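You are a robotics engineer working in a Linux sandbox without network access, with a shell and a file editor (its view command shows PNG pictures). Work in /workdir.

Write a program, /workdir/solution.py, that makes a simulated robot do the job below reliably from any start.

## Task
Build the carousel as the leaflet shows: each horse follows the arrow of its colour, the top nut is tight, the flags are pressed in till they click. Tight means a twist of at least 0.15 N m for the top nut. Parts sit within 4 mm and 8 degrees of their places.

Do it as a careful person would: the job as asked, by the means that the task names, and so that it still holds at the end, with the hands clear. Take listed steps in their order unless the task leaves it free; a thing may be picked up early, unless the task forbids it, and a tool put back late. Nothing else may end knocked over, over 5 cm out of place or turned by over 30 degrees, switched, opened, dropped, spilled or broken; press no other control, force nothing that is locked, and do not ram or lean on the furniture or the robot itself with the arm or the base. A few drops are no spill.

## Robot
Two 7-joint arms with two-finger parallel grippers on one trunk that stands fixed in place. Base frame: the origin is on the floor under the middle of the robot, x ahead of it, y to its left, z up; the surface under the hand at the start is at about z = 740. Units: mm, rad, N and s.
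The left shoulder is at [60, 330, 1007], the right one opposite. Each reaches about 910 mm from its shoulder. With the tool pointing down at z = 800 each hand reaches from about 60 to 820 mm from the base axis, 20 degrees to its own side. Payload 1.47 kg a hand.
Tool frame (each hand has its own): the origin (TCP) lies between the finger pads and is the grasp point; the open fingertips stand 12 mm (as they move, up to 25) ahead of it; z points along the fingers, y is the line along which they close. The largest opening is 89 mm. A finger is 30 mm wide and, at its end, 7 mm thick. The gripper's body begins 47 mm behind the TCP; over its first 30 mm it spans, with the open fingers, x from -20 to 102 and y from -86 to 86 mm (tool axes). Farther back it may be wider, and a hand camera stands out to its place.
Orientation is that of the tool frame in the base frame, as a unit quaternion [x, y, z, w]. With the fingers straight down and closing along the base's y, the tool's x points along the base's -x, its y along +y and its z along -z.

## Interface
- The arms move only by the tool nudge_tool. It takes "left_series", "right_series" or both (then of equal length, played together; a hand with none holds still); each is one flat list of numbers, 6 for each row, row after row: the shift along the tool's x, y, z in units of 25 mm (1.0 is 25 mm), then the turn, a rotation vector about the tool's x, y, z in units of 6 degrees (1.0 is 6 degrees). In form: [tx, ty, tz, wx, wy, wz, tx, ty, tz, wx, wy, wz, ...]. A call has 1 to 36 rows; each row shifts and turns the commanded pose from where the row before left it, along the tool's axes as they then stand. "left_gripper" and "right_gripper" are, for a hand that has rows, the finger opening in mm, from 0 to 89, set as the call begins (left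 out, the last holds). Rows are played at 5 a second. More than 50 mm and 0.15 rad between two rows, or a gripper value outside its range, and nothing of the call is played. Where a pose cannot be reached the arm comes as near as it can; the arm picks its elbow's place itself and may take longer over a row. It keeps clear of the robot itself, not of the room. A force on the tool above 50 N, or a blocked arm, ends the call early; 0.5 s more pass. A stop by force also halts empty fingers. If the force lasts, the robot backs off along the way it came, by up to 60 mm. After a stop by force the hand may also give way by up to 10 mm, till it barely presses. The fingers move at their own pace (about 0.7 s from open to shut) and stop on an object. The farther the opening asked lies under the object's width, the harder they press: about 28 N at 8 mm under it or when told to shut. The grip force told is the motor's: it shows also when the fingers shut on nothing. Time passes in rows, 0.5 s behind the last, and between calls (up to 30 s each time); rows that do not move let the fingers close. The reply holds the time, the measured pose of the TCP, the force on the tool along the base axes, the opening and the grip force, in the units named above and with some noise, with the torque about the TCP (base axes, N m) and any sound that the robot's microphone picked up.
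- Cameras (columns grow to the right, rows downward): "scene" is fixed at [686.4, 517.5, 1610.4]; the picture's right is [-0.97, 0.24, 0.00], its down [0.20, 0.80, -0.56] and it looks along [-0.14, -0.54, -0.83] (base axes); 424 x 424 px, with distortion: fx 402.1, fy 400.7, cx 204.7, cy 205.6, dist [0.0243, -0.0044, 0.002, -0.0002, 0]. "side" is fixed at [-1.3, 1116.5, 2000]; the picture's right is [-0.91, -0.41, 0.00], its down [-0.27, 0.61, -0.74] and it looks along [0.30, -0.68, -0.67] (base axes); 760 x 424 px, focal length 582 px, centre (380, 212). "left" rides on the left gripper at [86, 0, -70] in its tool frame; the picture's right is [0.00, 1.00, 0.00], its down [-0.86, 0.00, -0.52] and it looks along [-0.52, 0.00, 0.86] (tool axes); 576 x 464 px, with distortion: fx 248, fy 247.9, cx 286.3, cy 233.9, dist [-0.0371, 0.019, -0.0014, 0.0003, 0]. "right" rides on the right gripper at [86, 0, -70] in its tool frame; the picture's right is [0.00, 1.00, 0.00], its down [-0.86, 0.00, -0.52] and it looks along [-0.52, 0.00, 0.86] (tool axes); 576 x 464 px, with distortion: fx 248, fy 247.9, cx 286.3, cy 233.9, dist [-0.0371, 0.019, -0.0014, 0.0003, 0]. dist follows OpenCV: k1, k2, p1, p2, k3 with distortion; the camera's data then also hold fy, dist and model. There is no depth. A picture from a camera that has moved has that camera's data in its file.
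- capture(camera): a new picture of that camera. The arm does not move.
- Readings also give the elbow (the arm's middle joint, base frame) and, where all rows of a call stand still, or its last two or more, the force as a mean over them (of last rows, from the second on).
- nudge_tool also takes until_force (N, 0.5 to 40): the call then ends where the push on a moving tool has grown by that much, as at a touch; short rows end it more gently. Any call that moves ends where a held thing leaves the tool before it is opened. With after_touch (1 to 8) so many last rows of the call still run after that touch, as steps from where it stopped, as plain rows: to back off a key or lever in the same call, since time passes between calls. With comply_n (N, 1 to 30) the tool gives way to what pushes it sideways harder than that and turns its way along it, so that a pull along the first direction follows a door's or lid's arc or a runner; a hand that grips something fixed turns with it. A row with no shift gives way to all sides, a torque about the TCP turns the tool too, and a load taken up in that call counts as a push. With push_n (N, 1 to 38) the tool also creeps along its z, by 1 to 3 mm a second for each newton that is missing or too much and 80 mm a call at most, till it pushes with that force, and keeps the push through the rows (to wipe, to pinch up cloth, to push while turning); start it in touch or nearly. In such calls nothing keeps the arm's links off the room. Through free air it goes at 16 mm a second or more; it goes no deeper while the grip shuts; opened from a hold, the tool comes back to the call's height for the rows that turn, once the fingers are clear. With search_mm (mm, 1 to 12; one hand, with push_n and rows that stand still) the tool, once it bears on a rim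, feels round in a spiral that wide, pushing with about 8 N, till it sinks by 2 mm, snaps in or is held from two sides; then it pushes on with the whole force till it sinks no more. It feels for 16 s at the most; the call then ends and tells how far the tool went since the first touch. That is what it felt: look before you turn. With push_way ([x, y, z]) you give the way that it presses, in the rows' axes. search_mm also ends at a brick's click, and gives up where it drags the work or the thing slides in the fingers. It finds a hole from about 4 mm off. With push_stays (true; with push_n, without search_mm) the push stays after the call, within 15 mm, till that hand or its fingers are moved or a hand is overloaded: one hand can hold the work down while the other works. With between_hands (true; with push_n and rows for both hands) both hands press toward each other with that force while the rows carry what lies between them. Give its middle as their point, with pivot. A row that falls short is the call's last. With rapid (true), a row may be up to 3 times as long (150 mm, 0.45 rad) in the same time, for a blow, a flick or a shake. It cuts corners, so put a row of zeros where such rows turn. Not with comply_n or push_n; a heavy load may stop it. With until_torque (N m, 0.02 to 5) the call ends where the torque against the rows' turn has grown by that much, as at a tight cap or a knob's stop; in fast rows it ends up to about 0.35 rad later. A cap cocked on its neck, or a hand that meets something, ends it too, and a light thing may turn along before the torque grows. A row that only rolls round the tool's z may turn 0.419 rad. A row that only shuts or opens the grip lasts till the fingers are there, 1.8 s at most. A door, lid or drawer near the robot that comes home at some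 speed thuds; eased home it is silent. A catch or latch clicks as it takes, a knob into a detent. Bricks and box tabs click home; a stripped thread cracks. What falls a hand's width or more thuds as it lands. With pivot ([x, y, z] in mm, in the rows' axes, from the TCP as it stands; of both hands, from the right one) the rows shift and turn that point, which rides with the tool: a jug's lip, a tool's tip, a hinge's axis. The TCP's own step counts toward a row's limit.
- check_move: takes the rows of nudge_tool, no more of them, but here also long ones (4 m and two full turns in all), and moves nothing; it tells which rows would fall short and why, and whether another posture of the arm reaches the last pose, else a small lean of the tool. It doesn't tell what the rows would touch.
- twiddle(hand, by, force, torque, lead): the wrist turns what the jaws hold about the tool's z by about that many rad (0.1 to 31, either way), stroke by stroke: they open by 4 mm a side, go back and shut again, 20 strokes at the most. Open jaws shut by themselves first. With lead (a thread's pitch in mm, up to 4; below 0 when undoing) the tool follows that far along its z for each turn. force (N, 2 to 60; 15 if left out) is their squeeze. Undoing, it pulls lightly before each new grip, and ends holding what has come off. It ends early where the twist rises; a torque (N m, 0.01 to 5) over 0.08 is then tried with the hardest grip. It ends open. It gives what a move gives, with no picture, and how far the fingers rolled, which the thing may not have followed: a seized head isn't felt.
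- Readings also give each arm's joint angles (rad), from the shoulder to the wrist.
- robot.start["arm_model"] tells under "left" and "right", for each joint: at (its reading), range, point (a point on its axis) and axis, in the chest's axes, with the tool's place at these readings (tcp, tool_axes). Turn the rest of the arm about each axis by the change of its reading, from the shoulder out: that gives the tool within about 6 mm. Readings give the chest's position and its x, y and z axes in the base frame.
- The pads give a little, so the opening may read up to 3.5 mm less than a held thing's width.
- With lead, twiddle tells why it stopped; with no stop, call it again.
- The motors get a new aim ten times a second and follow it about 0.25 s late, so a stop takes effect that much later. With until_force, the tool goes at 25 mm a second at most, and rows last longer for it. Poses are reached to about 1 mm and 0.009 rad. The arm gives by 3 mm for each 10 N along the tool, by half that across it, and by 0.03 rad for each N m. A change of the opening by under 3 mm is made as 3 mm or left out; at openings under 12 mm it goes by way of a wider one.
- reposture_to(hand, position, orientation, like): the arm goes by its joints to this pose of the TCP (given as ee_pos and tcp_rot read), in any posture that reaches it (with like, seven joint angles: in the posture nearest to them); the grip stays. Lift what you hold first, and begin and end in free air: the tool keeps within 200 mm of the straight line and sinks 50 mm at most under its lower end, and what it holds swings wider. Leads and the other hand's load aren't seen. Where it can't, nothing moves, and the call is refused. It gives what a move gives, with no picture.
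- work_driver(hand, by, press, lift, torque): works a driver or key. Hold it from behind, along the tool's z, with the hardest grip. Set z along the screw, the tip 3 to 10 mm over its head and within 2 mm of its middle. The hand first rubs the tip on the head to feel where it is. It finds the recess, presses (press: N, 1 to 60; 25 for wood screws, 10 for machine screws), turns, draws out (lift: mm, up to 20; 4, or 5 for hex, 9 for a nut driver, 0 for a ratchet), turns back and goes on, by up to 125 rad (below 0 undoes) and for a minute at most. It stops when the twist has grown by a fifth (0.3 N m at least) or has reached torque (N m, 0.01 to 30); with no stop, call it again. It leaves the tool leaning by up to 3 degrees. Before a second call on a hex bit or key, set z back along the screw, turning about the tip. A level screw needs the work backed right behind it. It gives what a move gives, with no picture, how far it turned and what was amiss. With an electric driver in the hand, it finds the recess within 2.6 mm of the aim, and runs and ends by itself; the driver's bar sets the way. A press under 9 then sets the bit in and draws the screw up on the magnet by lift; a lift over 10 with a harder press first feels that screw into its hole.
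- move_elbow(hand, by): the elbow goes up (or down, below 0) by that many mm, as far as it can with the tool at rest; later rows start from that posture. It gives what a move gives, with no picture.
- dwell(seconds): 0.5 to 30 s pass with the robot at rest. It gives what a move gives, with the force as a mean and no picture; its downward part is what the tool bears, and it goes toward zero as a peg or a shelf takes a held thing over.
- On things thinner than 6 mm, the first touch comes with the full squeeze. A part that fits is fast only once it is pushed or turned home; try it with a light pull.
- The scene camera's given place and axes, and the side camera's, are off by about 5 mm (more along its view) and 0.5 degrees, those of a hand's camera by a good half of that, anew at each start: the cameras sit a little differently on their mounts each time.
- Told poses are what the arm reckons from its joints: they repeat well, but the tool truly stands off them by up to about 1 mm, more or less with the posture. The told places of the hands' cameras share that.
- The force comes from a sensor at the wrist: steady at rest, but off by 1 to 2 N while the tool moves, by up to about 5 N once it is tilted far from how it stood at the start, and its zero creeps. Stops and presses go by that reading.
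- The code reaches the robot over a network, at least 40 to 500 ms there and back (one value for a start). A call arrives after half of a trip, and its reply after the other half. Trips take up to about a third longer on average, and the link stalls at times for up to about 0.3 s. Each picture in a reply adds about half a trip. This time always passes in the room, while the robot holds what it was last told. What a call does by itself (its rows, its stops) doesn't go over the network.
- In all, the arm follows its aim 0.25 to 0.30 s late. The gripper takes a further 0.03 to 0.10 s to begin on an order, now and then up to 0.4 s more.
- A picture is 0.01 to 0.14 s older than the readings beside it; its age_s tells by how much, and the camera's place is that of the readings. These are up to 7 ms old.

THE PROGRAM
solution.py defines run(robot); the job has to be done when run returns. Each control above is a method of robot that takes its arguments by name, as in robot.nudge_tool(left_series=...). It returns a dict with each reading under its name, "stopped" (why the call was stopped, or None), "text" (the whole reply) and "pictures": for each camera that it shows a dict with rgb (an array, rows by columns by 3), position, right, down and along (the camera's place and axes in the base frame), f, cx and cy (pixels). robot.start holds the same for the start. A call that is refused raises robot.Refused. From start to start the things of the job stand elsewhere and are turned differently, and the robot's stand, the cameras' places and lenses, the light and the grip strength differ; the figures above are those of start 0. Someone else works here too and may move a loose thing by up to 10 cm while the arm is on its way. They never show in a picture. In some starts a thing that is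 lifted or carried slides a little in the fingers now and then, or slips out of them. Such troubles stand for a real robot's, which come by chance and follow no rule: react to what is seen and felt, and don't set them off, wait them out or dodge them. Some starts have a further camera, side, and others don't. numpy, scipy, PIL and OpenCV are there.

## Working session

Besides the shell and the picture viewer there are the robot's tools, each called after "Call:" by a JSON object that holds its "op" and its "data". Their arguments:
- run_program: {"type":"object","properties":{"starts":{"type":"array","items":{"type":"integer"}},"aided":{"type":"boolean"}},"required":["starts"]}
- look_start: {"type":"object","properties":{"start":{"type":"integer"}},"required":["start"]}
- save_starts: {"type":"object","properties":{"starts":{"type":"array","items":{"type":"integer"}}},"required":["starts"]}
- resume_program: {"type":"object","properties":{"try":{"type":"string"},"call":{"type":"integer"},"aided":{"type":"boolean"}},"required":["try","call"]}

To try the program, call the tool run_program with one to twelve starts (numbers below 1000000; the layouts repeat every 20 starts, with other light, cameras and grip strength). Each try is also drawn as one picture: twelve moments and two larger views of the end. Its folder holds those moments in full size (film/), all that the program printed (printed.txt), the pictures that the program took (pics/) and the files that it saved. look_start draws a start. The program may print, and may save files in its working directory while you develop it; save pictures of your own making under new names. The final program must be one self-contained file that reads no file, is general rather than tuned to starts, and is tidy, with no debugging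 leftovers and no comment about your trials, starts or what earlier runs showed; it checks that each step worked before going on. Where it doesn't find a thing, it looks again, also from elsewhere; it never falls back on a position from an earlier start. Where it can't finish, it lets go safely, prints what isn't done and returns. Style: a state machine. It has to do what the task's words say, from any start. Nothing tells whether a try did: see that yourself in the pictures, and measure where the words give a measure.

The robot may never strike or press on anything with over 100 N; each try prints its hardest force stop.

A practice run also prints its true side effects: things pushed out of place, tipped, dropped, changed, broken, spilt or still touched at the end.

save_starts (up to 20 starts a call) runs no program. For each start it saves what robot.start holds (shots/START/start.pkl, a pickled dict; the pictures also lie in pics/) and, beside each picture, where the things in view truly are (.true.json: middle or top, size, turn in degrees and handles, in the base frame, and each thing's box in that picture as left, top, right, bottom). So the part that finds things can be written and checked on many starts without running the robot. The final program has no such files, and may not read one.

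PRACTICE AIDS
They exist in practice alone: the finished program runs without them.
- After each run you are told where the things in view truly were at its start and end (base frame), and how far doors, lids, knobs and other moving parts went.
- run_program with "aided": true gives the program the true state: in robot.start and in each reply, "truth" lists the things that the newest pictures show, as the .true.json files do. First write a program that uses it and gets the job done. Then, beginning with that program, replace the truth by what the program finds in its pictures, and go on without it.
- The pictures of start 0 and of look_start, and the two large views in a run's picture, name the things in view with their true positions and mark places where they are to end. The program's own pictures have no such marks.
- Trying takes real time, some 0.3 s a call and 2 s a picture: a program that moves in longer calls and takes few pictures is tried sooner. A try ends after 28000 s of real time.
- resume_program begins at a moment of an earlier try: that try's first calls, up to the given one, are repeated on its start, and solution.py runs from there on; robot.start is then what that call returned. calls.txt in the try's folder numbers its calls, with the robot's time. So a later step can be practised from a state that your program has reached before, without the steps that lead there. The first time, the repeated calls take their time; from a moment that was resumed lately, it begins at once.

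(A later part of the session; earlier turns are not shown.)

View /workdir/v/b.png

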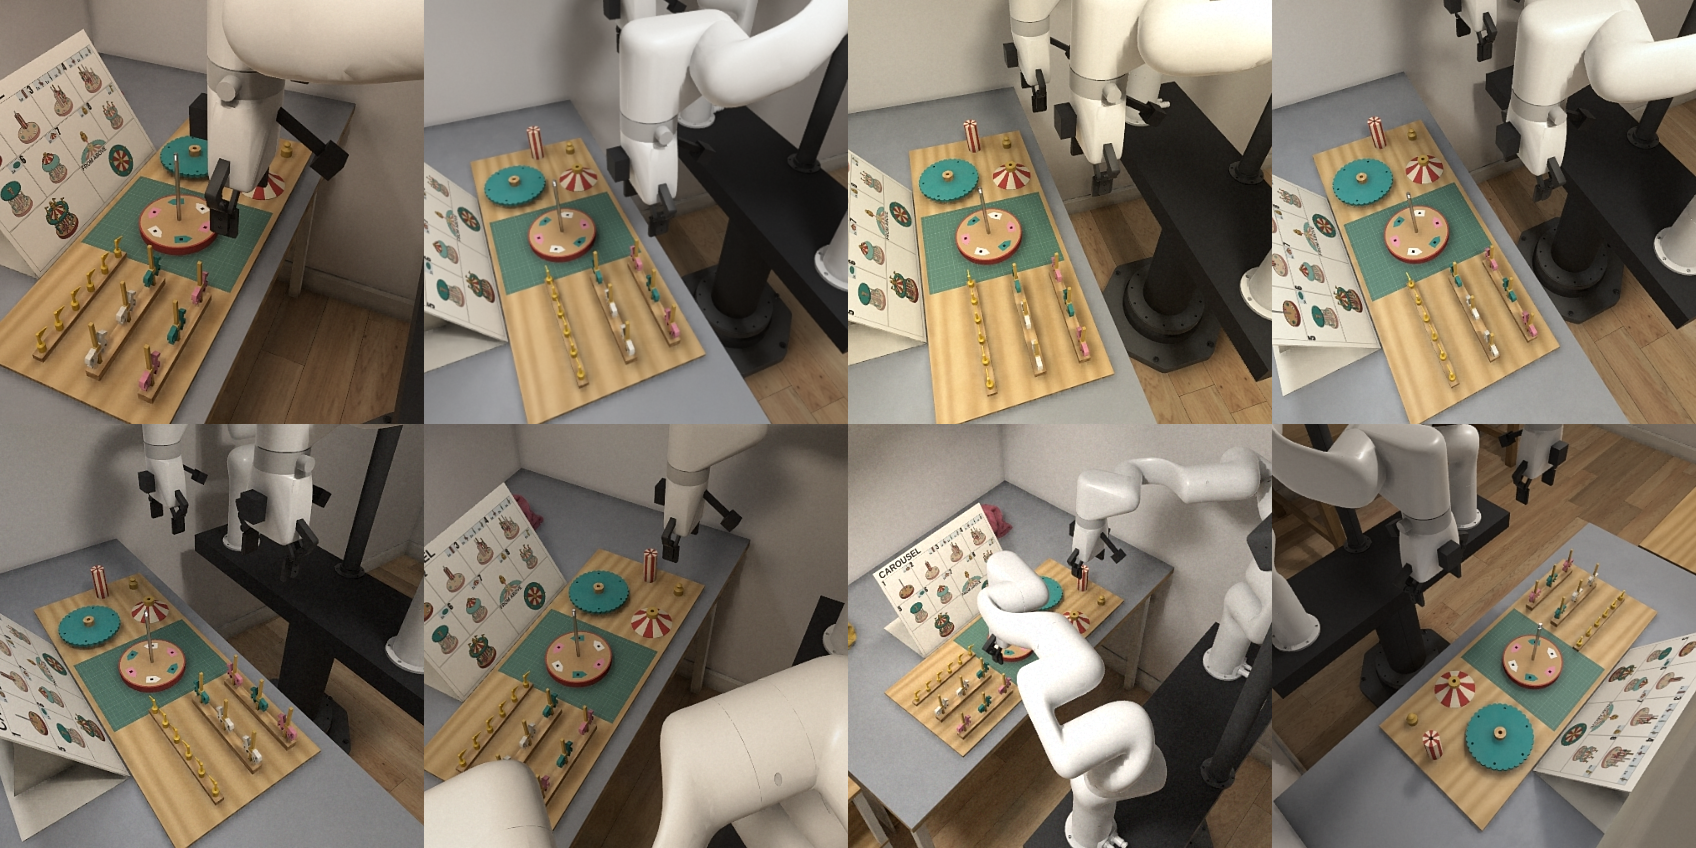

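```bash
cd /workdir; mkdir -p dev; cat > dev/lib0.py <<'E'
import numpy as np, cv2, pickle
from scipy.spatial.transform import Rotation as Rot
DOWN=np.array([[-1.,0,0],[0,1,0],[0,0,-1]])
def Rz(a): return Rot.from_euler('z',a,degrees=True).as_matrix()
def Ry(a): return Rot.from_euler('y',a,degrees=True).as_matrix()
def Rx(a): return Rot.from_euler('x',a,degrees=True).as_matrix()
class Bot:
    def __init__(s,robot):
        s.r=robot; s.last=robot.start
    def pose(s,h):
        return np.array(s.last[h+'_ee_pos'],float),Rot.from_quat(s.last[h+'_tcp_rot']).as_matrix()
    def rows(s,p0,R0,p1,R1,step=30,turn=0.13):
        rv=Rot.from_matrix(R0.T@R1).as_rotvec()
        n=max(1,int(np.ceil(max(np.linalg.norm(p1-p0)/step,np.linalg.norm(rv)/turn))))
        out=[]
        for i in range(n):
            R=R0@Rot.from_rotvec(rv*i/n).as_matrix()
            out.append(list(R.T@(p1-p0)/n/25)+list(np.degrees(rv)/n/6))
        return out
    def play(s,h,rows,grip=None,**k):
        for i in range(0,len(rows),36):
            a={h+'_series':[float(x) for r in rows[i:i+36] for x in r]}
            if grip is not None: a[h+'_gripper']=grip
            s.last=s.r.nudge_tool(**a,**k)
            if s.last['stopped']: print('STOP',s.last['stopped']); break
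        return s.last
    def go(s,h,p,R=None,grip=None,step=30,turn=0.13,hold=0,**k):
        p0,R0=s.pose(h)
        if R is None: R=R0
        s.play(h,s.rows(p0,R0,np.array(p,float),R,step,turn)+[[0]*6]*hold,grip,**k)
        p1,R1=s.pose(h)
        print(h,'t',s.last['time_s'],'go',np.round(p,1),'err',np.round(p1-p,1),np.round(np.degrees(Rot.from_matrix(R1@R.T).as_rotvec()),2),'F',s.last[h+'_contact_force'],'M',s.last[h+'_moment'],'op',s.last[h+'_opening'],s.last[h+'_grip_force'],'q',s.last[h+'_joint angles'],list(s.last.get('pictures',{})))
        return s.last
    def grip(s,h,w):
        s.play(h,[[0]*6]*2,w); print(h,'grip',w,s.last[h+'_opening'],s.last[h+'_grip_force'],s.last[h+'_contact_force'])
    def cap(s,c):
        r=s.r.capture(camera=c); s.last=r if 'left_ee_pos' in r else s.last
        return r['pictures'][c]
E
cat > dev/e1.py <<'E'
def run(robot):
    b=Bot(robot)
    print(robot.start.get('truth'))
    b.go('right',[450,-350,1050],DOWN)
    print(b.last['text'])
    b.go('left',[520,60,1040],Ry(-25)@DOWN)
    print(b.cap('left').keys()); print(b.last['text'])
    b.go('left',[720,150,1000],Ry(-22)@DOWN); b.cap('left')
    b.go('left',[720,50,1000],Ry(-22)@DOWN); b.cap('left')
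    b.go('left',[720,-50,1000],Ry(-22)@DOWN); b.cap('left')
    b.go('left',[600,0,1000],DOWN); b.cap('left')
    b.go('left',[560,255,900],DOWN); b.cap('left')
    b.go('left',[450,255,860],Ry(-20)@DOWN); b.cap('left')
    b.go('left',[450,255,1000],DOWN)
    b.go('right',[600,-200,900],DOWN); b.cap('right')
    b.go('right',[480,-250,860],DOWN); b.cap('right')
E
cat dev/lib0.py dev/e1.py > solution.py
```

```text
(no output)
```

Call:
{"op": "run_program", "data": {"starts": [0], "aided": true}}

```text
start 0: the program ran to its end; ended at 27 s after 20 calls; force stops 0; side effects: none; picture: runs/002_start0/film.png
truly, at the start (base frame, mm): striped column middle [578.0, -305.0, 793.0], turned -90.0 degrees; pink horse middle [483.0, 335.0, 800.0], turned -90.0 degrees; white horse middle [568.0, 255.0, 800.0], turned -90.0 degrees; teal horse middle [483.0, 255.0, 800.0], turned -90.0 degrees; pink horse middle [483.0, 175.0, 800.0], turned -90.0 degrees; white horse middle [568.0, 335.0, 800.0], turned -90.0 degrees; teal horse middle [568.0, 175.0, 800.0], turned -90.0 degrees; canopy disc middle [663.0, -185.0, 772.0], turned -90.0 degrees; striped roof middle [503.0, -165.0, 770.0], turned -90.0 degrees; top nut middle [488.0, -290.0, 766.0], turned 90.0 degrees; flag peg middle [658.0, 343.0, 774.0], turned -90.0 degrees; flag peg middle [658.0, 301.0, 774.0], turned -90.0 degrees; flag peg middle [658.0, 259.0, 774.0], turned -90.0 degrees; flag peg middle [658.0, 217.0, 774.0], turned -90.0 degrees; flag peg middle [658.0, 175.0, 774.0], turned -90.0 degrees; flag peg middle [658.0, 133.0, 774.0], turned -90.0 degrees
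truly, at the end (base frame, mm): striped column middle [578.0, -305.0, 793.0], turned -90.0 degrees; pink horse middle [483.0, 335.0, 800.0], turned -90.0 degrees; white horse middle [568.0, 255.0, 800.0], turned -90.0 degrees; teal horse middle [483.0, 255.0, 800.0], turned -90.0 degrees; pink horse middle [483.0, 175.0, 800.0], turned -90.0 degrees; white horse middle [568.0, 335.0, 800.0], turned -90.0 degrees; teal horse middle [568.0, 175.0, 800.0], turned -90.0 degrees; canopy disc middle [663.0, -185.0, 772.0], turned -90.0 degrees; striped roof middle [503.0, -165.0, 770.0], turned -90.0 degrees; top nut middle [488.0, -290.0, 766.0], turned 90.0 degrees; flag peg middle [658.0, 343.0, 774.0], turned -90.0 degrees; flag peg middle [658.0, 301.0, 774.0], turned -90.0 degrees; flag peg middle [658.0, 259.0, 774.0], turned -90.0 degrees; flag peg middle [658.0, 217.0, 774.0], turned -90.0 degrees; flag peg middle [658.0, 175.0, 774.0], turned -90.0 degrees; flag peg middle [658.0, 133.0, 774.0], turned -90.0 degrees
odel', 'age_s', 'rgb'])
time_s: 5.7
left_ee_pos: [519.6, 59.6, 1040.2]
left_tcp_rot: [-0.001, 0.976, 0.0, 0.217]
left_contact_force: [-1.7, -0.3, 0.9]
left_moment: [0.02, -0.18, 0.05]
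left_opening: 88.8
left_grip_force: 0.1
left_joint angles: [1.457, -0.112, -0.812, 2.04, -0.449, 0.864, -2.265]
left_elbow: [98.1, 331.2, 1302.0]
right_ee_pos: [448.7, -341.5, 1049.2]
right_tcp_rot: [-0.011, 1.0, -0.005, -0.001]
right_contact_force: [0.0, 0.0, 0.3]
right_moment: [0.0, 0.02, 0.0]
right_opening: 88.8
right_grip_force: 0.1
right_joint angles: [1.143, -0.576, -0.906, 2.093, -0.456, 1.449, -2.777]
right_elbow: [43.2, -467.0, 1270.1]
left joints allow a turn about the tool's z of: [1.047, -5.236]
chest position: [0.0, 0.0, 1007.0]
chest axes: [[1.0, -0.0001, 0.0], [0.0001, 1.0, 0.0], [0.0, 0.0, 1.0]]
hardest press of base, trunk or arm so far: 61 N
stops so far: 1
left t 8.4 go [ 720  150 1000] err [ 0.8  0.6 -0.6] [ 0.04 -0.01 -0.22] F [-1.2, -0.4, 1.1] M [0.03, -0.15, 0.05] op 88.8 0.1 q [0.843, 0.567, -0.735, 1.454, 0.351, 0.885, -3.056] []
left t 10.3 go [ 720   50 1000] err [0.  0.2 0.4] [ 0.2  -0.15  0.16] F [-0.8, 0.6, 0.7] M [-0.08, -0.1, -0.01] op 88.8 0.1 q [0.873, 0.702, -0.672, 1.216, 0.314, 0.988, -2.864] []
left t 12.7 go [ 720  -50 1000] err [ 0.4 -0.7  1. ] [-0.13  0.1   0.09] F [-1.3, -0.3, 1.1] M [0.03, -0.15, 0.03] op 88.8 0.1 q [0.78, 0.99, -0.581, 0.651, 0.309, 1.239, -2.67] []
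left t 14.7 go [ 600    0 1000] err [-0.4  0.4 -0.9] [-0.11  0.    0.11] F [0.1, -0.3, 0.2] M [0.04, 0.01, 0.01] op 88.8 0.1 q [0.902, 0.651, -0.585, 1.129, 0.346, 1.454, -2.765] []
left t 18.0 go [560 255 900] err [1.2 0.1 1.2] [-0.11  0.    0.11] F [0.1, 0.1, 0.1] M [0.0, 0.02, 0.01] op 88.8 0.0 q [0.496, 0.204, -0.367, 2.0, 0.093, 0.953, -3.058] []
left t 19.9 go [450 255 860] err [-0.4  0.9 -1.1] [ 0.02 -0.04 -0.11] F [-1.0, 0.2, 0.2] M [-0.02, -0.15, 0.03] op 88.8 0.1 q [0.44, -0.234, -0.286, 2.754, -0.415, 0.29, -2.615] []
left t 22.0 go [ 450  255 1000] err [ 0.9 -0.8  0.2] [ 0.11  0.11 -0.11] F [0.2, 0.2, 0.1] M [-0.04, 0.03, 0.01] op 88.8 0.1 q [0.576, -0.276, -0.347, 2.213, -0.101, 1.194, -2.864] []
right t 24.6 go [ 600 -200  900] err [-0.1  0.  -0.2] [-0.34  0.   -0.23] F [0.5, 0.1, 0.4] M [-0.01, 0.08, -0.01] op 88.8 0.1 q [2.522, -0.592, -2.098, 1.761, -0.567, 1.127, -2.529] []
right t 26.9 go [ 480 -250  860] err [-0.1  0.  -0.8] [0.11 0.   0.46] F [0.0, 0.5, 0.2] M [-0.09, 0.01, -0.02] op 88.8 0.1 q [1.861, -0.23, -1.656, 2.346, -0.319, 0.803, -2.721] []
```

```bash
cd /workdir; ls runs/002_start0 runs/002_start0/*/; cat runs/002_start0/calls.txt | cut -c1-250; head -c 6000 runs/002_start0/printed.txt | cut -c1-400
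```

```text
runs/002_start0:
calls.txt
film
film.png
pics
printed.txt
solution.py

runs/002_start0/film/:
00_0s.png
01_0s.png
02_6s.png
03_6s.png
04_13s.png
05_13s.png
06_18s.png
07_18s.png
08_25s.png
09_25s.png
10_27s.png
11_27s.png

runs/002_start0/pics/:
000_left.json
000_left.png
000_right.json
000_right.png
000_scene.json
000_scene.png
000_side.json
000_side.png
004_left.json
004_left.png
006_left.json
006_left.png
008_left.json
008_left.png
011_left.json
011_left.png
013_left.json
013_left.png
016_left.json
016_left.png
018_left.json
018_left.png
022_right.json
022_right.png
024_right.json
024_right.png
1 3.2 s nudge_tool
2 5.7 s nudge_tool
3 5.9 s capture
4 8.4 s nudge_tool
5 8.6 s capture
6 10.3 s nudge_tool
7 10.5 s capture
8 12.7 s nudge_tool
9 12.9 s capture
10 14.7 s nudge_tool
11 15.0 s capture
12 18.0 s nudge_tool
13 18.2 s capture
14 19.9 s nudge_tool
15 20.2 s capture
16 22.0 s nudge_tool
17 24.6 s nudge_tool
18 24.9 s capture
19 26.9 s nudge_tool
20 27.1 s capture
[{'name': 'striped column', 'centre': [578.0, -305.0, 793.0], 'size': [34.0, 34.0, 88.0], 'yaw': -90.0, 'tilt': 0, 'foot_top_z': [749.0, 837.0]}, {'name': 'pink horse', 'centre': [483.0, 335.0, 800.0], 'size': [48.0, 8.0, 102.0], 'yaw': -90.0, 'tilt': 0, 'foot_top_z': [749.0, 851.0]}, {'name': 'white horse', 'centre': [568.0, 255.0, 800.0], 'size': [48.0, 8.0, 102.0], 'yaw': -90.0, 'tilt': 0, 'foo
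STOP stopped in row 7 (right hand): the arm was blocked; the commanded pose is now the measured one
right t 3.2 go [ 450 -350 1050] err [-1.2  8.5 -1. ] [-0.57  0.11  1.26] F [0.1, -0.1, 0.2] M [0.01, 0.02, 0.0] op 88.8 0.1 q [1.143, -0.574, -0.906, 2.093, -0.456, 1.447, -2.777] []
time_s: 3.2
left_ee_pos: [447.2, 254.4, 1008.8]
left_tcp_rot: [0.0, 1.0, 0.0, 0.0]
left_contact_force: [0.2, 0.1, 0.0]
left_moment: [-0.02, 0.02, 0.0]
left_opening: 88.8
left_grip_force: 0.1
left_joint angles: [1.33, -0.529, -0.944, 2.185, -0.438, 1.311, -2.566]
left_elbow: [72.1, 457.8, 1276.0]
right_ee_pos: [448.8, -341.5, 1049.0]
right_tcp_rot: [-0.011, 1.0, -0.005, -0.001]
right_contact_force: [0.1, -0.1, 0.2]
right_moment: [0.01, 0.02, 0.0]
right_opening: 88.8
right_grip_force: 0.1
right_joint angles: [1.143, -0.574, -0.906, 2.093, -0.456, 1.447, -2.777]
right_elbow: [43.0, -467.0, 1271.1]
right joints allow a turn about the tool's z of: [6.283, -0.873]
the right forearm leant on something, up to 64 N
chest position: [0.0, 0.0, 1007.0]
chest axes: [[1.0, 0.0, 0.0], [0.0, 1.0, 0.0], [0.0, 0.0, 1.0]]
hardest press of base, trunk or arm so far: 61 N
stops so far: 1
stopped in row 7 (right hand): the arm was blocked; the commanded pose is now the measured one
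left t 5.7 go [ 520   60 1040] err [-0.4 -0.4  0.2] [-0.02 -0.07  0.11] F [-1.7, -0.3, 0.9] M [0.02, -0.18, 0.05] op 88.8 0.1 q [1.457, -0.112, -0.812, 2.04, -0.449, 0.864, -2.265] []
dict_keys(['position', 'right', 'down', 'along', 'f', 'cx', 'cy', 'fy', 'dist', 'model', 'age_s', 'rgb'])
time_s: 5.7
left_ee_pos: [519.6, 59.6, 1040.2]
left_tcp_rot: [-0.001, 0.976, 0.0, 0.217]
left_contact_force: [-1.7, -0.3, 0.9]
left_moment: [0.02, -0.18, 0.05]
left_opening: 88.8
left_grip_force: 0.1
left_joint angles: [1.457, -0.112, -0.812, 2.04, -0.449, 0.864, -2.265]
left_elbow: [98.1, 331.2, 1302.0]
right_ee_pos: [448.7, -341.5, 1049.2]
right_tcp_rot: [-0.011, 1.0, -0.005, -0.001]
right_contact_force: [0.0, 0.0, 0.3]
right_moment: [0.0, 0.02, 0.0]
right_opening: 88.8
right_grip_force: 0.1
right_joint angles: [1.143, -0.576, -0.906, 2.093, -0.456, 1.449, -2.777]
right_elbow: [43.2, -467.0, 1270.1]
left joints allow a turn about the tool's z of: [1.047, -5.236]
chest position: [0.0, 0.0, 1007.0]
chest axes: [[1.0, -0.0001, 0.0], [0.0001, 1.0, 0.0], [0.0, 0.0, 1.0]]
hardest press of base, trunk or arm so far: 61 N
stops so far: 1
left t 8.4 go [ 720  150 1000] err [ 0.8  0.6 -0.6] [ 0.04 -0.01 -0.22] F [-1.2, -0.4, 1.1] M [0.03, -0.15, 0.05] op 88.8 0.1 q [0.843, 0.567, -0.735, 1.454, 0.351, 0.885, -3.056] []
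left t 10.3 go [ 720   50 1000] err [0.  0.2 0.4] [ 0.2  -0.15  0.16] F [-0.8, 0.6, 0.7] M [-0.08, -0.1, -0.01] op 88.8 0.1 q [0.873, 0.702, -0.672, 1.216, 0.314, 0.988, -2.864] []
left t 12.7 go [ 720  -50 1000] err [ 0.4 -0.7  1. ] [-0.13  0.1   0.09] F [-1.3, -0.3, 1.1] M [0.03, -0.15, 0.03] op 88.8 0.1 q [0.78, 0.99, -0.581, 0.651, 0.309, 1.239, -2.67] []
left t 14.7 go [ 600    0 1000] err [-0.4  0.4 -0.9] [-0.11  0.    0.11] F [0.1, -0.3, 0.2] M [0.04, 0.01, 0.01] op 88.8 0.1 q [0.902, 0.651, -0.585, 1.129, 0.346, 1.454, -2.765] []
left t 18.0 go [560 255 900] err [1.2 0.1 1.2] [-0.11  0.    0.11] F [0.1, 0.1, 0.1] M [0.0, 0.02, 0.01] op 88.8 0.0 q [0.496, 0.204, -0.367, 2.0, 0.093, 0.953, -3.058] []
left t 19.9 go [450 255 860] err [-0.4  0.9 -1.1] [ 0.02 -0.04 -0.11] F [-1.0, 0.2, 0.2] M [-0.02, -0.15, 0.03] op 88.8 0.1 q [0.44, -0.234, -0.286, 2.754, -0.415, 0.29, -2.615] []
left t 22.0 go [ 450  255 1000] err [ 0.9 -0.8  0.2] [ 0.11  0.11 -0.11] F [0.2, 0.2, 0.1] M [-0.04, 0.03, 0.01] op 88.8 0.1 q [0.576, -0.276, -0.347, 2.213, -0.101, 1.194, -2.864] []
right t 24.6 go [ 600 -200  900] err [-0.1  0.  -0.2] [-0.34  0.   -0.23] F [0.5, 0.1, 0.4] M [-0.01, 
```

View /workdir/runs/002_start0/film.png

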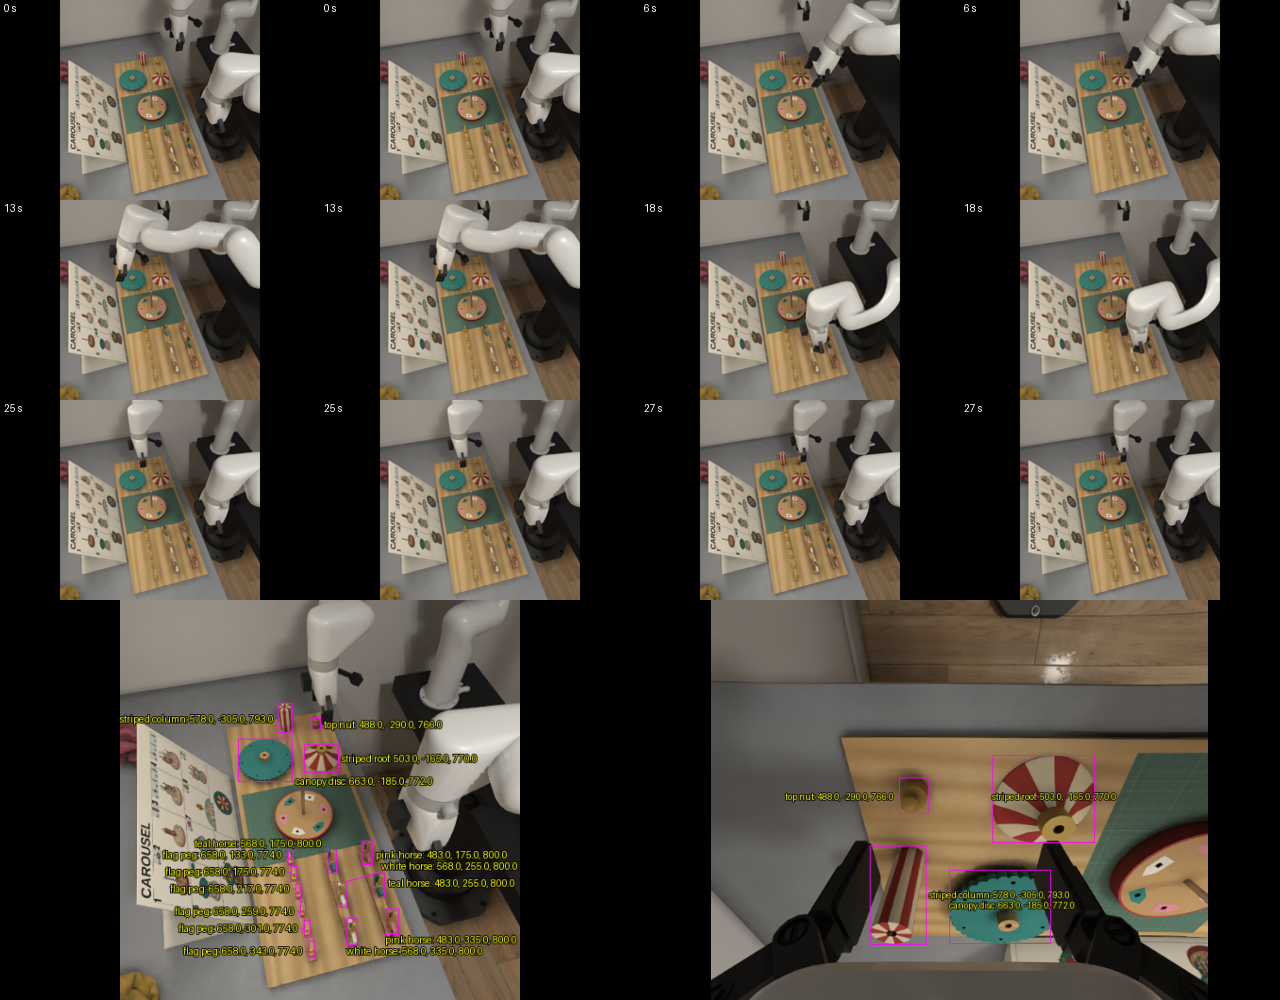

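```bash
cd /workdir; cat > dev/tile.py <<'E'
import sys,cv2,numpy as np
# tile.py out scale cols files... (rot180 for hand cams)
out,sc,cols=sys.argv[1],float(sys.argv[2]),int(sys.argv[3])
ims=[]
for f in sys.argv[4:]:
    crop=None
    if ':' in f: f,c=f.split(':'); crop=list(map(int,c.split(',')))
    i=cv2.imread(f)
    if crop: i=i[crop[1]:crop[3],crop[0]:crop[2]]
    if 'left' in f or 'right' in f: i=i[::-1,::-1]
    i=cv2.resize(np.ascontiguousarray(i),None,fx=sc,fy=sc,interpolation=cv2.INTER_CUBIC)
    cv2.putText(i,f.split('/')[-1],(3,14),0,0.5,(0,255,255),1)
    ims.append(i)
H=max(i.shape[0] for i in ims);W=max(i.shape[1] for i in ims)
ims=[cv2.copyMakeBorder(i,0,H-i.shape[0],0,W-i.shape[1],0) for i in ims]
while len(ims)%cols: ims.append(ims[0]*0)
cv2.imwrite(out,np.vstack([np.hstack(ims[r:r+cols]) for r in range(0,len(ims),cols)]))
E
P=runs/002_start0/pics; python3 dev/tile.py v/a.png 3 1 $P/008_left.png:0,30,576,430
```

```text
(no output)
```

View /workdir/v/a.png

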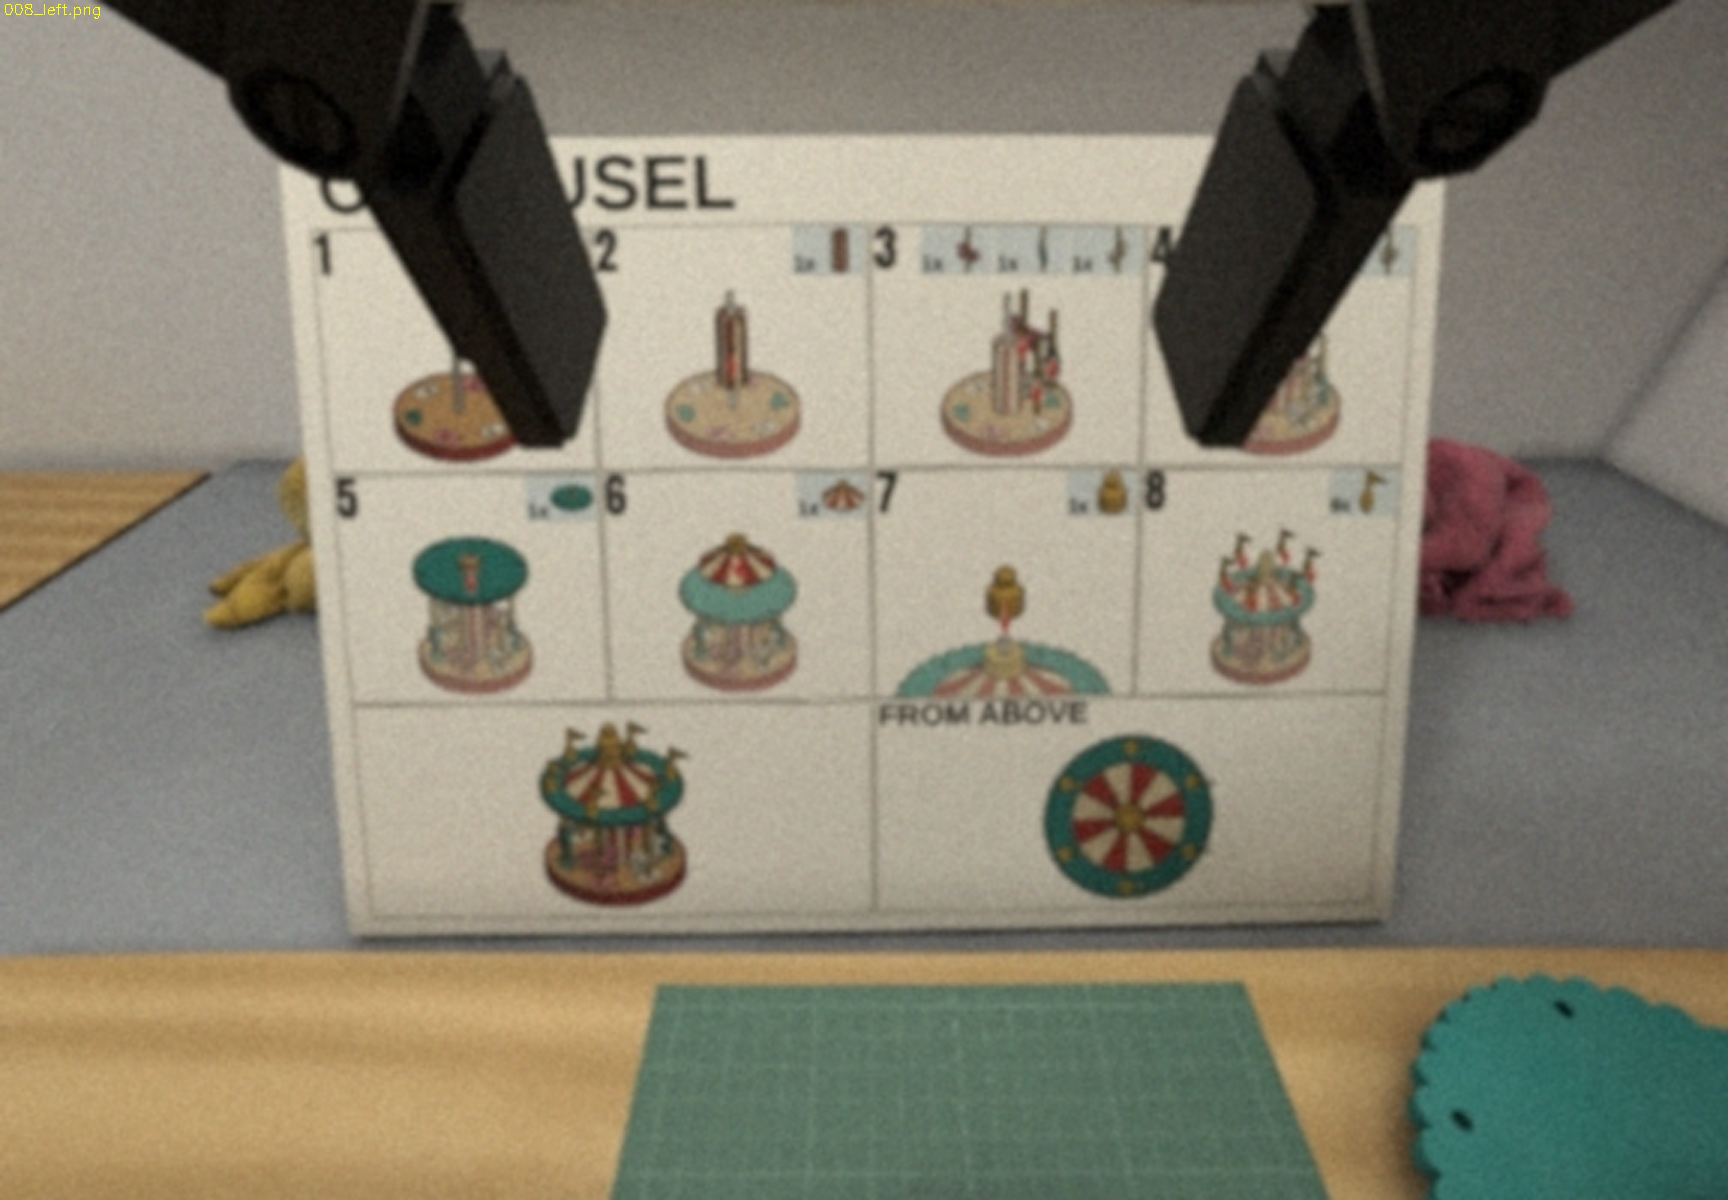

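```bash
cd /workdir; P=runs/002_start0/pics; python3 dev/tile.py v/a.png 1.6 2 $P/013_left.png $P/016_left.png $P/018_left.png $P/022_right.png
```

```text
(no output)
```

View /workdir/v/a.png

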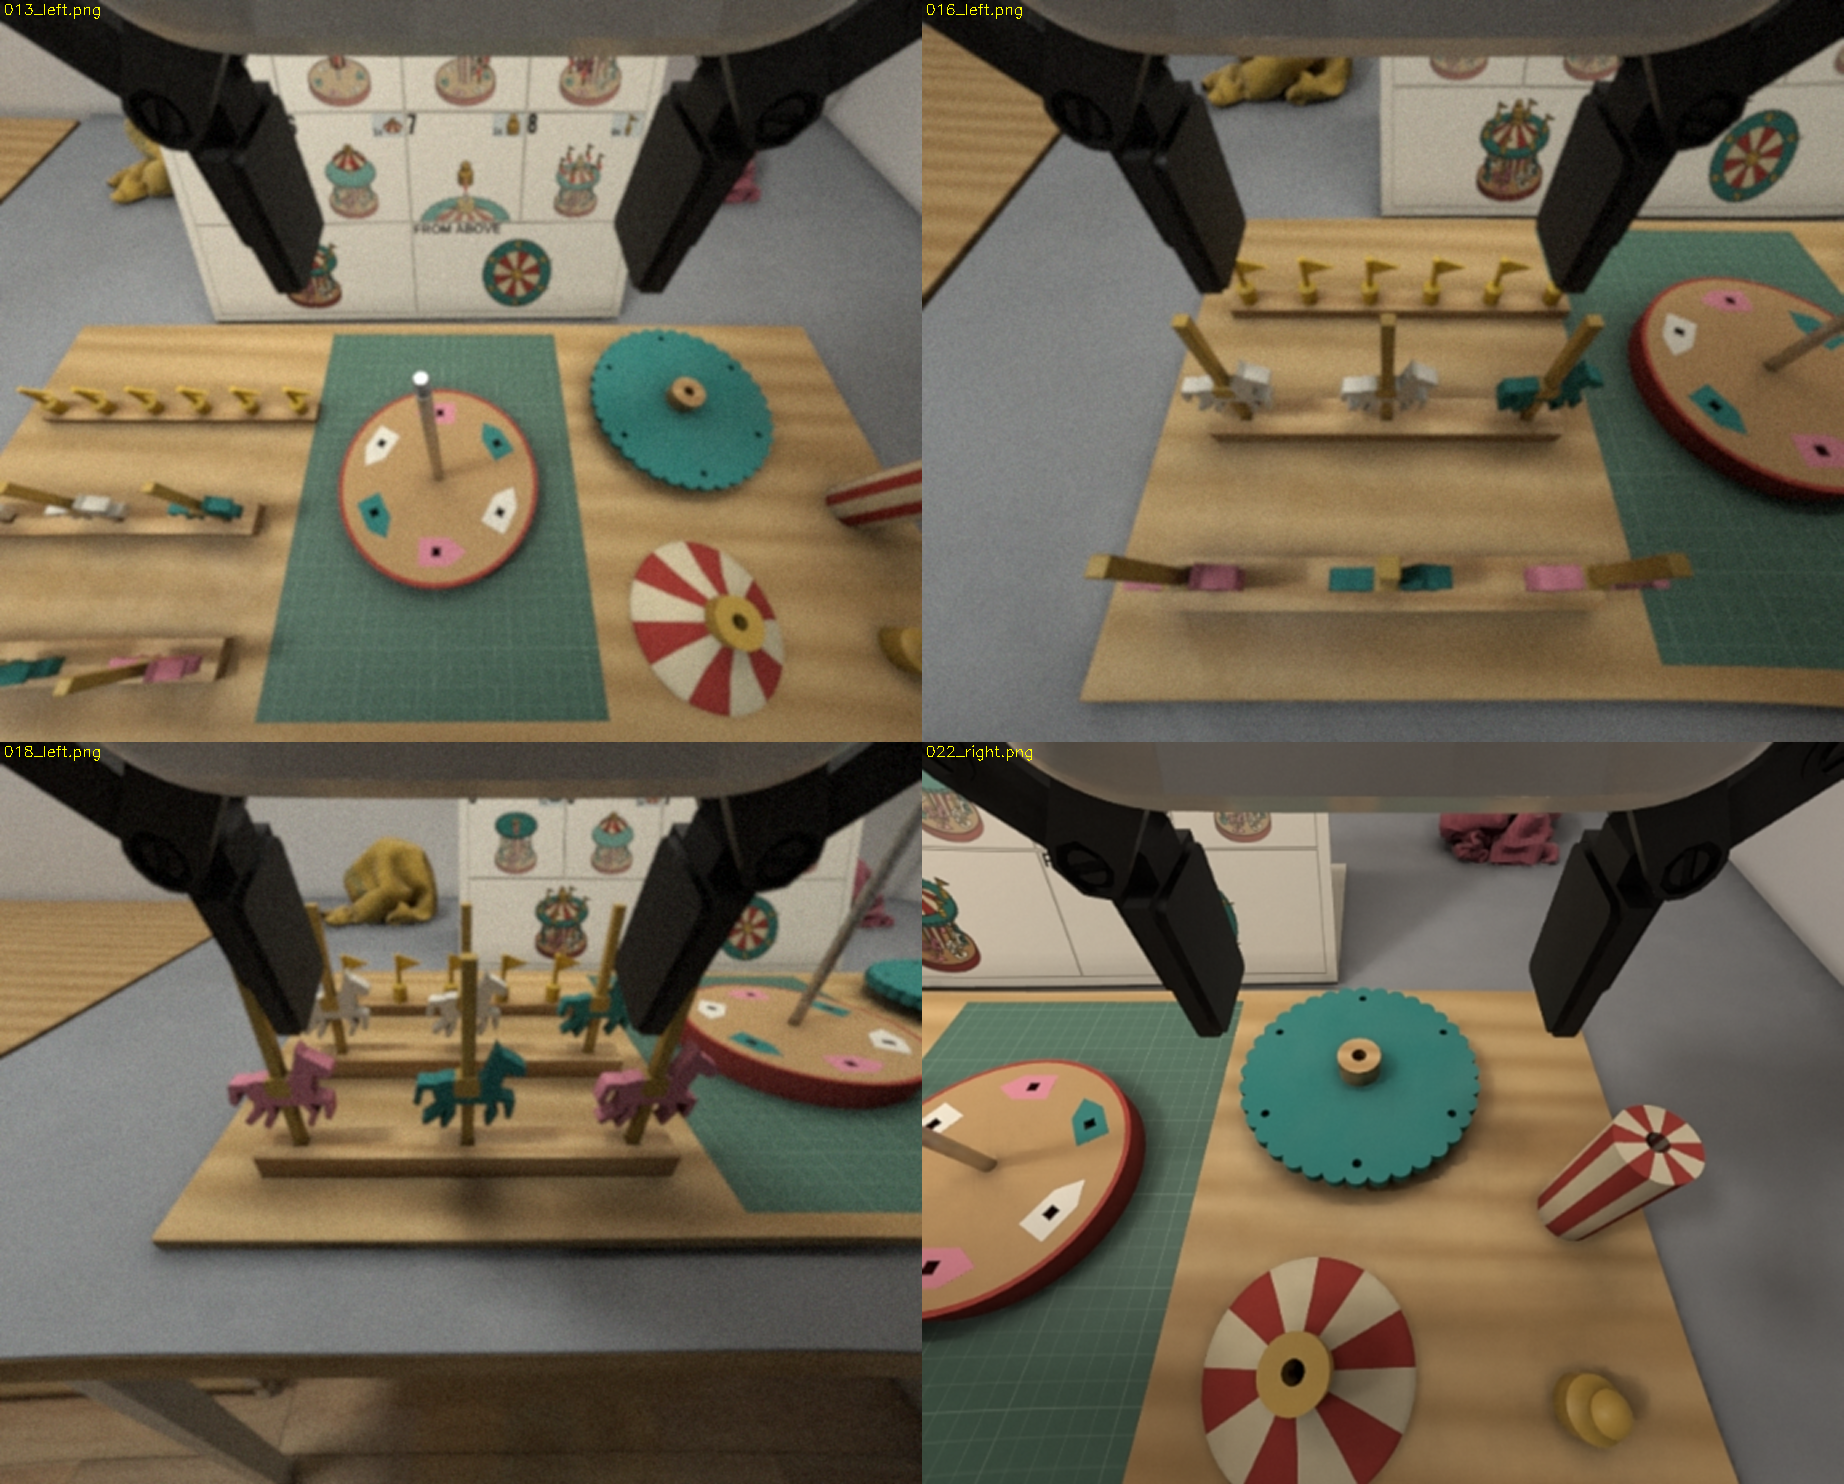

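```bash
cd /workdir; cat > dev/geo.py <<'E'
import json,numpy as np,cv2,pickle
from scipy.spatial.transform import Rotation as Rot
def load(f):
    d=json.load(open(f.replace('.png','.json'))); 
    d['rgb']=cv2.imread(f)[...,::-1].copy()
    for k in('position','right','down','along'): d[k]=np.array(d[k],float)
    return d
def KD(p): return np.array([[p['f'],0,p['cx']],[0,p.get('fy',p['f']),p['cy']],[0,0,1.]]),np.array(p.get('dist',[0]*5),float)
def Rm(p): return np.stack([p['right'],p['down'],p['along']],1)
def ray(p,uv):
    K,D=KD(p); n=cv2.undistortPoints(np.array(uv,float).reshape(-1,1,2),K,D).reshape(-1,2)
    return (np.c_[n,np.ones(len(n))]@Rm(p).T)
def onz(p,uv,z):
    r=ray(p,uv); return p['position']+r*((z-p['position'][2])/r[:,2])[:,None]
def proj(p,X):
    K,D=KD(p); c=(np.array(X,float).reshape(-1,3)-p['position'])@Rm(p)
    return cv2.projectPoints(c,np.zeros(3),np.zeros(3),K,D)[0].reshape(-1,2)
def tri(obs):
    A=np.zeros((3,3));b=np.zeros(3)
    for p,uv in obs:
        r=ray(p,uv)[0];r/=np.linalg.norm(r);M=np.eye(3)-np.outer(r,r);A+=M;b+=M@p['position']
    return np.linalg.solve(A,b)
def ortho(p,z,x0,x1,y0,y1,s):
    xs=np.arange(x1,x0,-1/s); ys=np.arange(y1,y0,-1/s)
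    Y,X=np.meshgrid(ys,xs)
    uv=proj(p,np.stack([X,Y,X*0+z],-1)).reshape(*X.shape,2).astype(np.float32)
    return cv2.remap(p['rgb'],uv[...,0],uv[...,1],cv2.INTER_CUBIC)
E
python3 - <<'E'
import sys; sys.path.insert(0,'dev')
from geo import *
P='runs/002_start0/pics/'
a=load(P+'008_left.png')
def u(x,y): return [576-x/3,430-y/3]
print('leaflet bottom',onz(a,[u(355,940),u(1388,922)],740))
print('back corner',onz(a,[u(1600,462),u(240,462)],740), onz(a,[u(1720,530)],740))
s=load('start0/pics/000_scene.png')
print(onz(s,[[213,68],[0,102],[355,422],[138,344],[47,369]],740))
print('board',onz(s,[[113,136],[220,119],[313,369],[158,410]],749))
print('leaflet top',tri([(a,u(278,140)),(s,[18,322])]),tri([(a,u(1447,135)),(s,[19,129])]))
b=load(P+'013_left.png'); c=load(P+'000_left.png')
print('rod top',tri([(b,[576-421/1.6,464-378/1.6]),(s,[193,190])]), 'rod foot',tri([(b,[576-437/1.6,464-479/1.6]),(s,[195,228])]))
E
```

```text
leaflet bottom [[ 766.97614979  259.30505943  740.        ]
 [ 773.54352617 -164.82123764  740.        ]]
back corner [[1188.55052548 -587.58579003  740.        ]
 [1192.5103734   599.29712212  740.        ]] [[1077.53845484 -586.45611387  740.        ]]
[[ 379.27126163 -600.24937946  740.        ]
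 [1073.55081215 -595.77742607  740.        ]
 [ 386.91321712  496.29257717  740.        ]
 [ 765.93627502  254.0808084   740.        ]
 [ 952.46047443  257.82380699  740.        ]]
board [[ 746.34917897 -354.5893371   749.        ]
 [ 423.44907575 -347.5171289   749.        ]
 [ 429.68274575  390.57761766  749.        ]
 [ 746.20065701  388.28411036  749.        ]]
leaflet top [ 912.31432841  257.12841788 1005.68750695] [ 914.34798941 -155.7921095  1008.03231603]
rod top [590.90509833  20.30166363 926.99076678] rod foot [591.06806265  22.2900645  773.26983903]
```

```bash
cd /workdir; python3 dev/tile.py v/a.png 1.1 2 shots/{1,3,5,9,13,19}/pics/000_side.png
```

```text
(no output)
```

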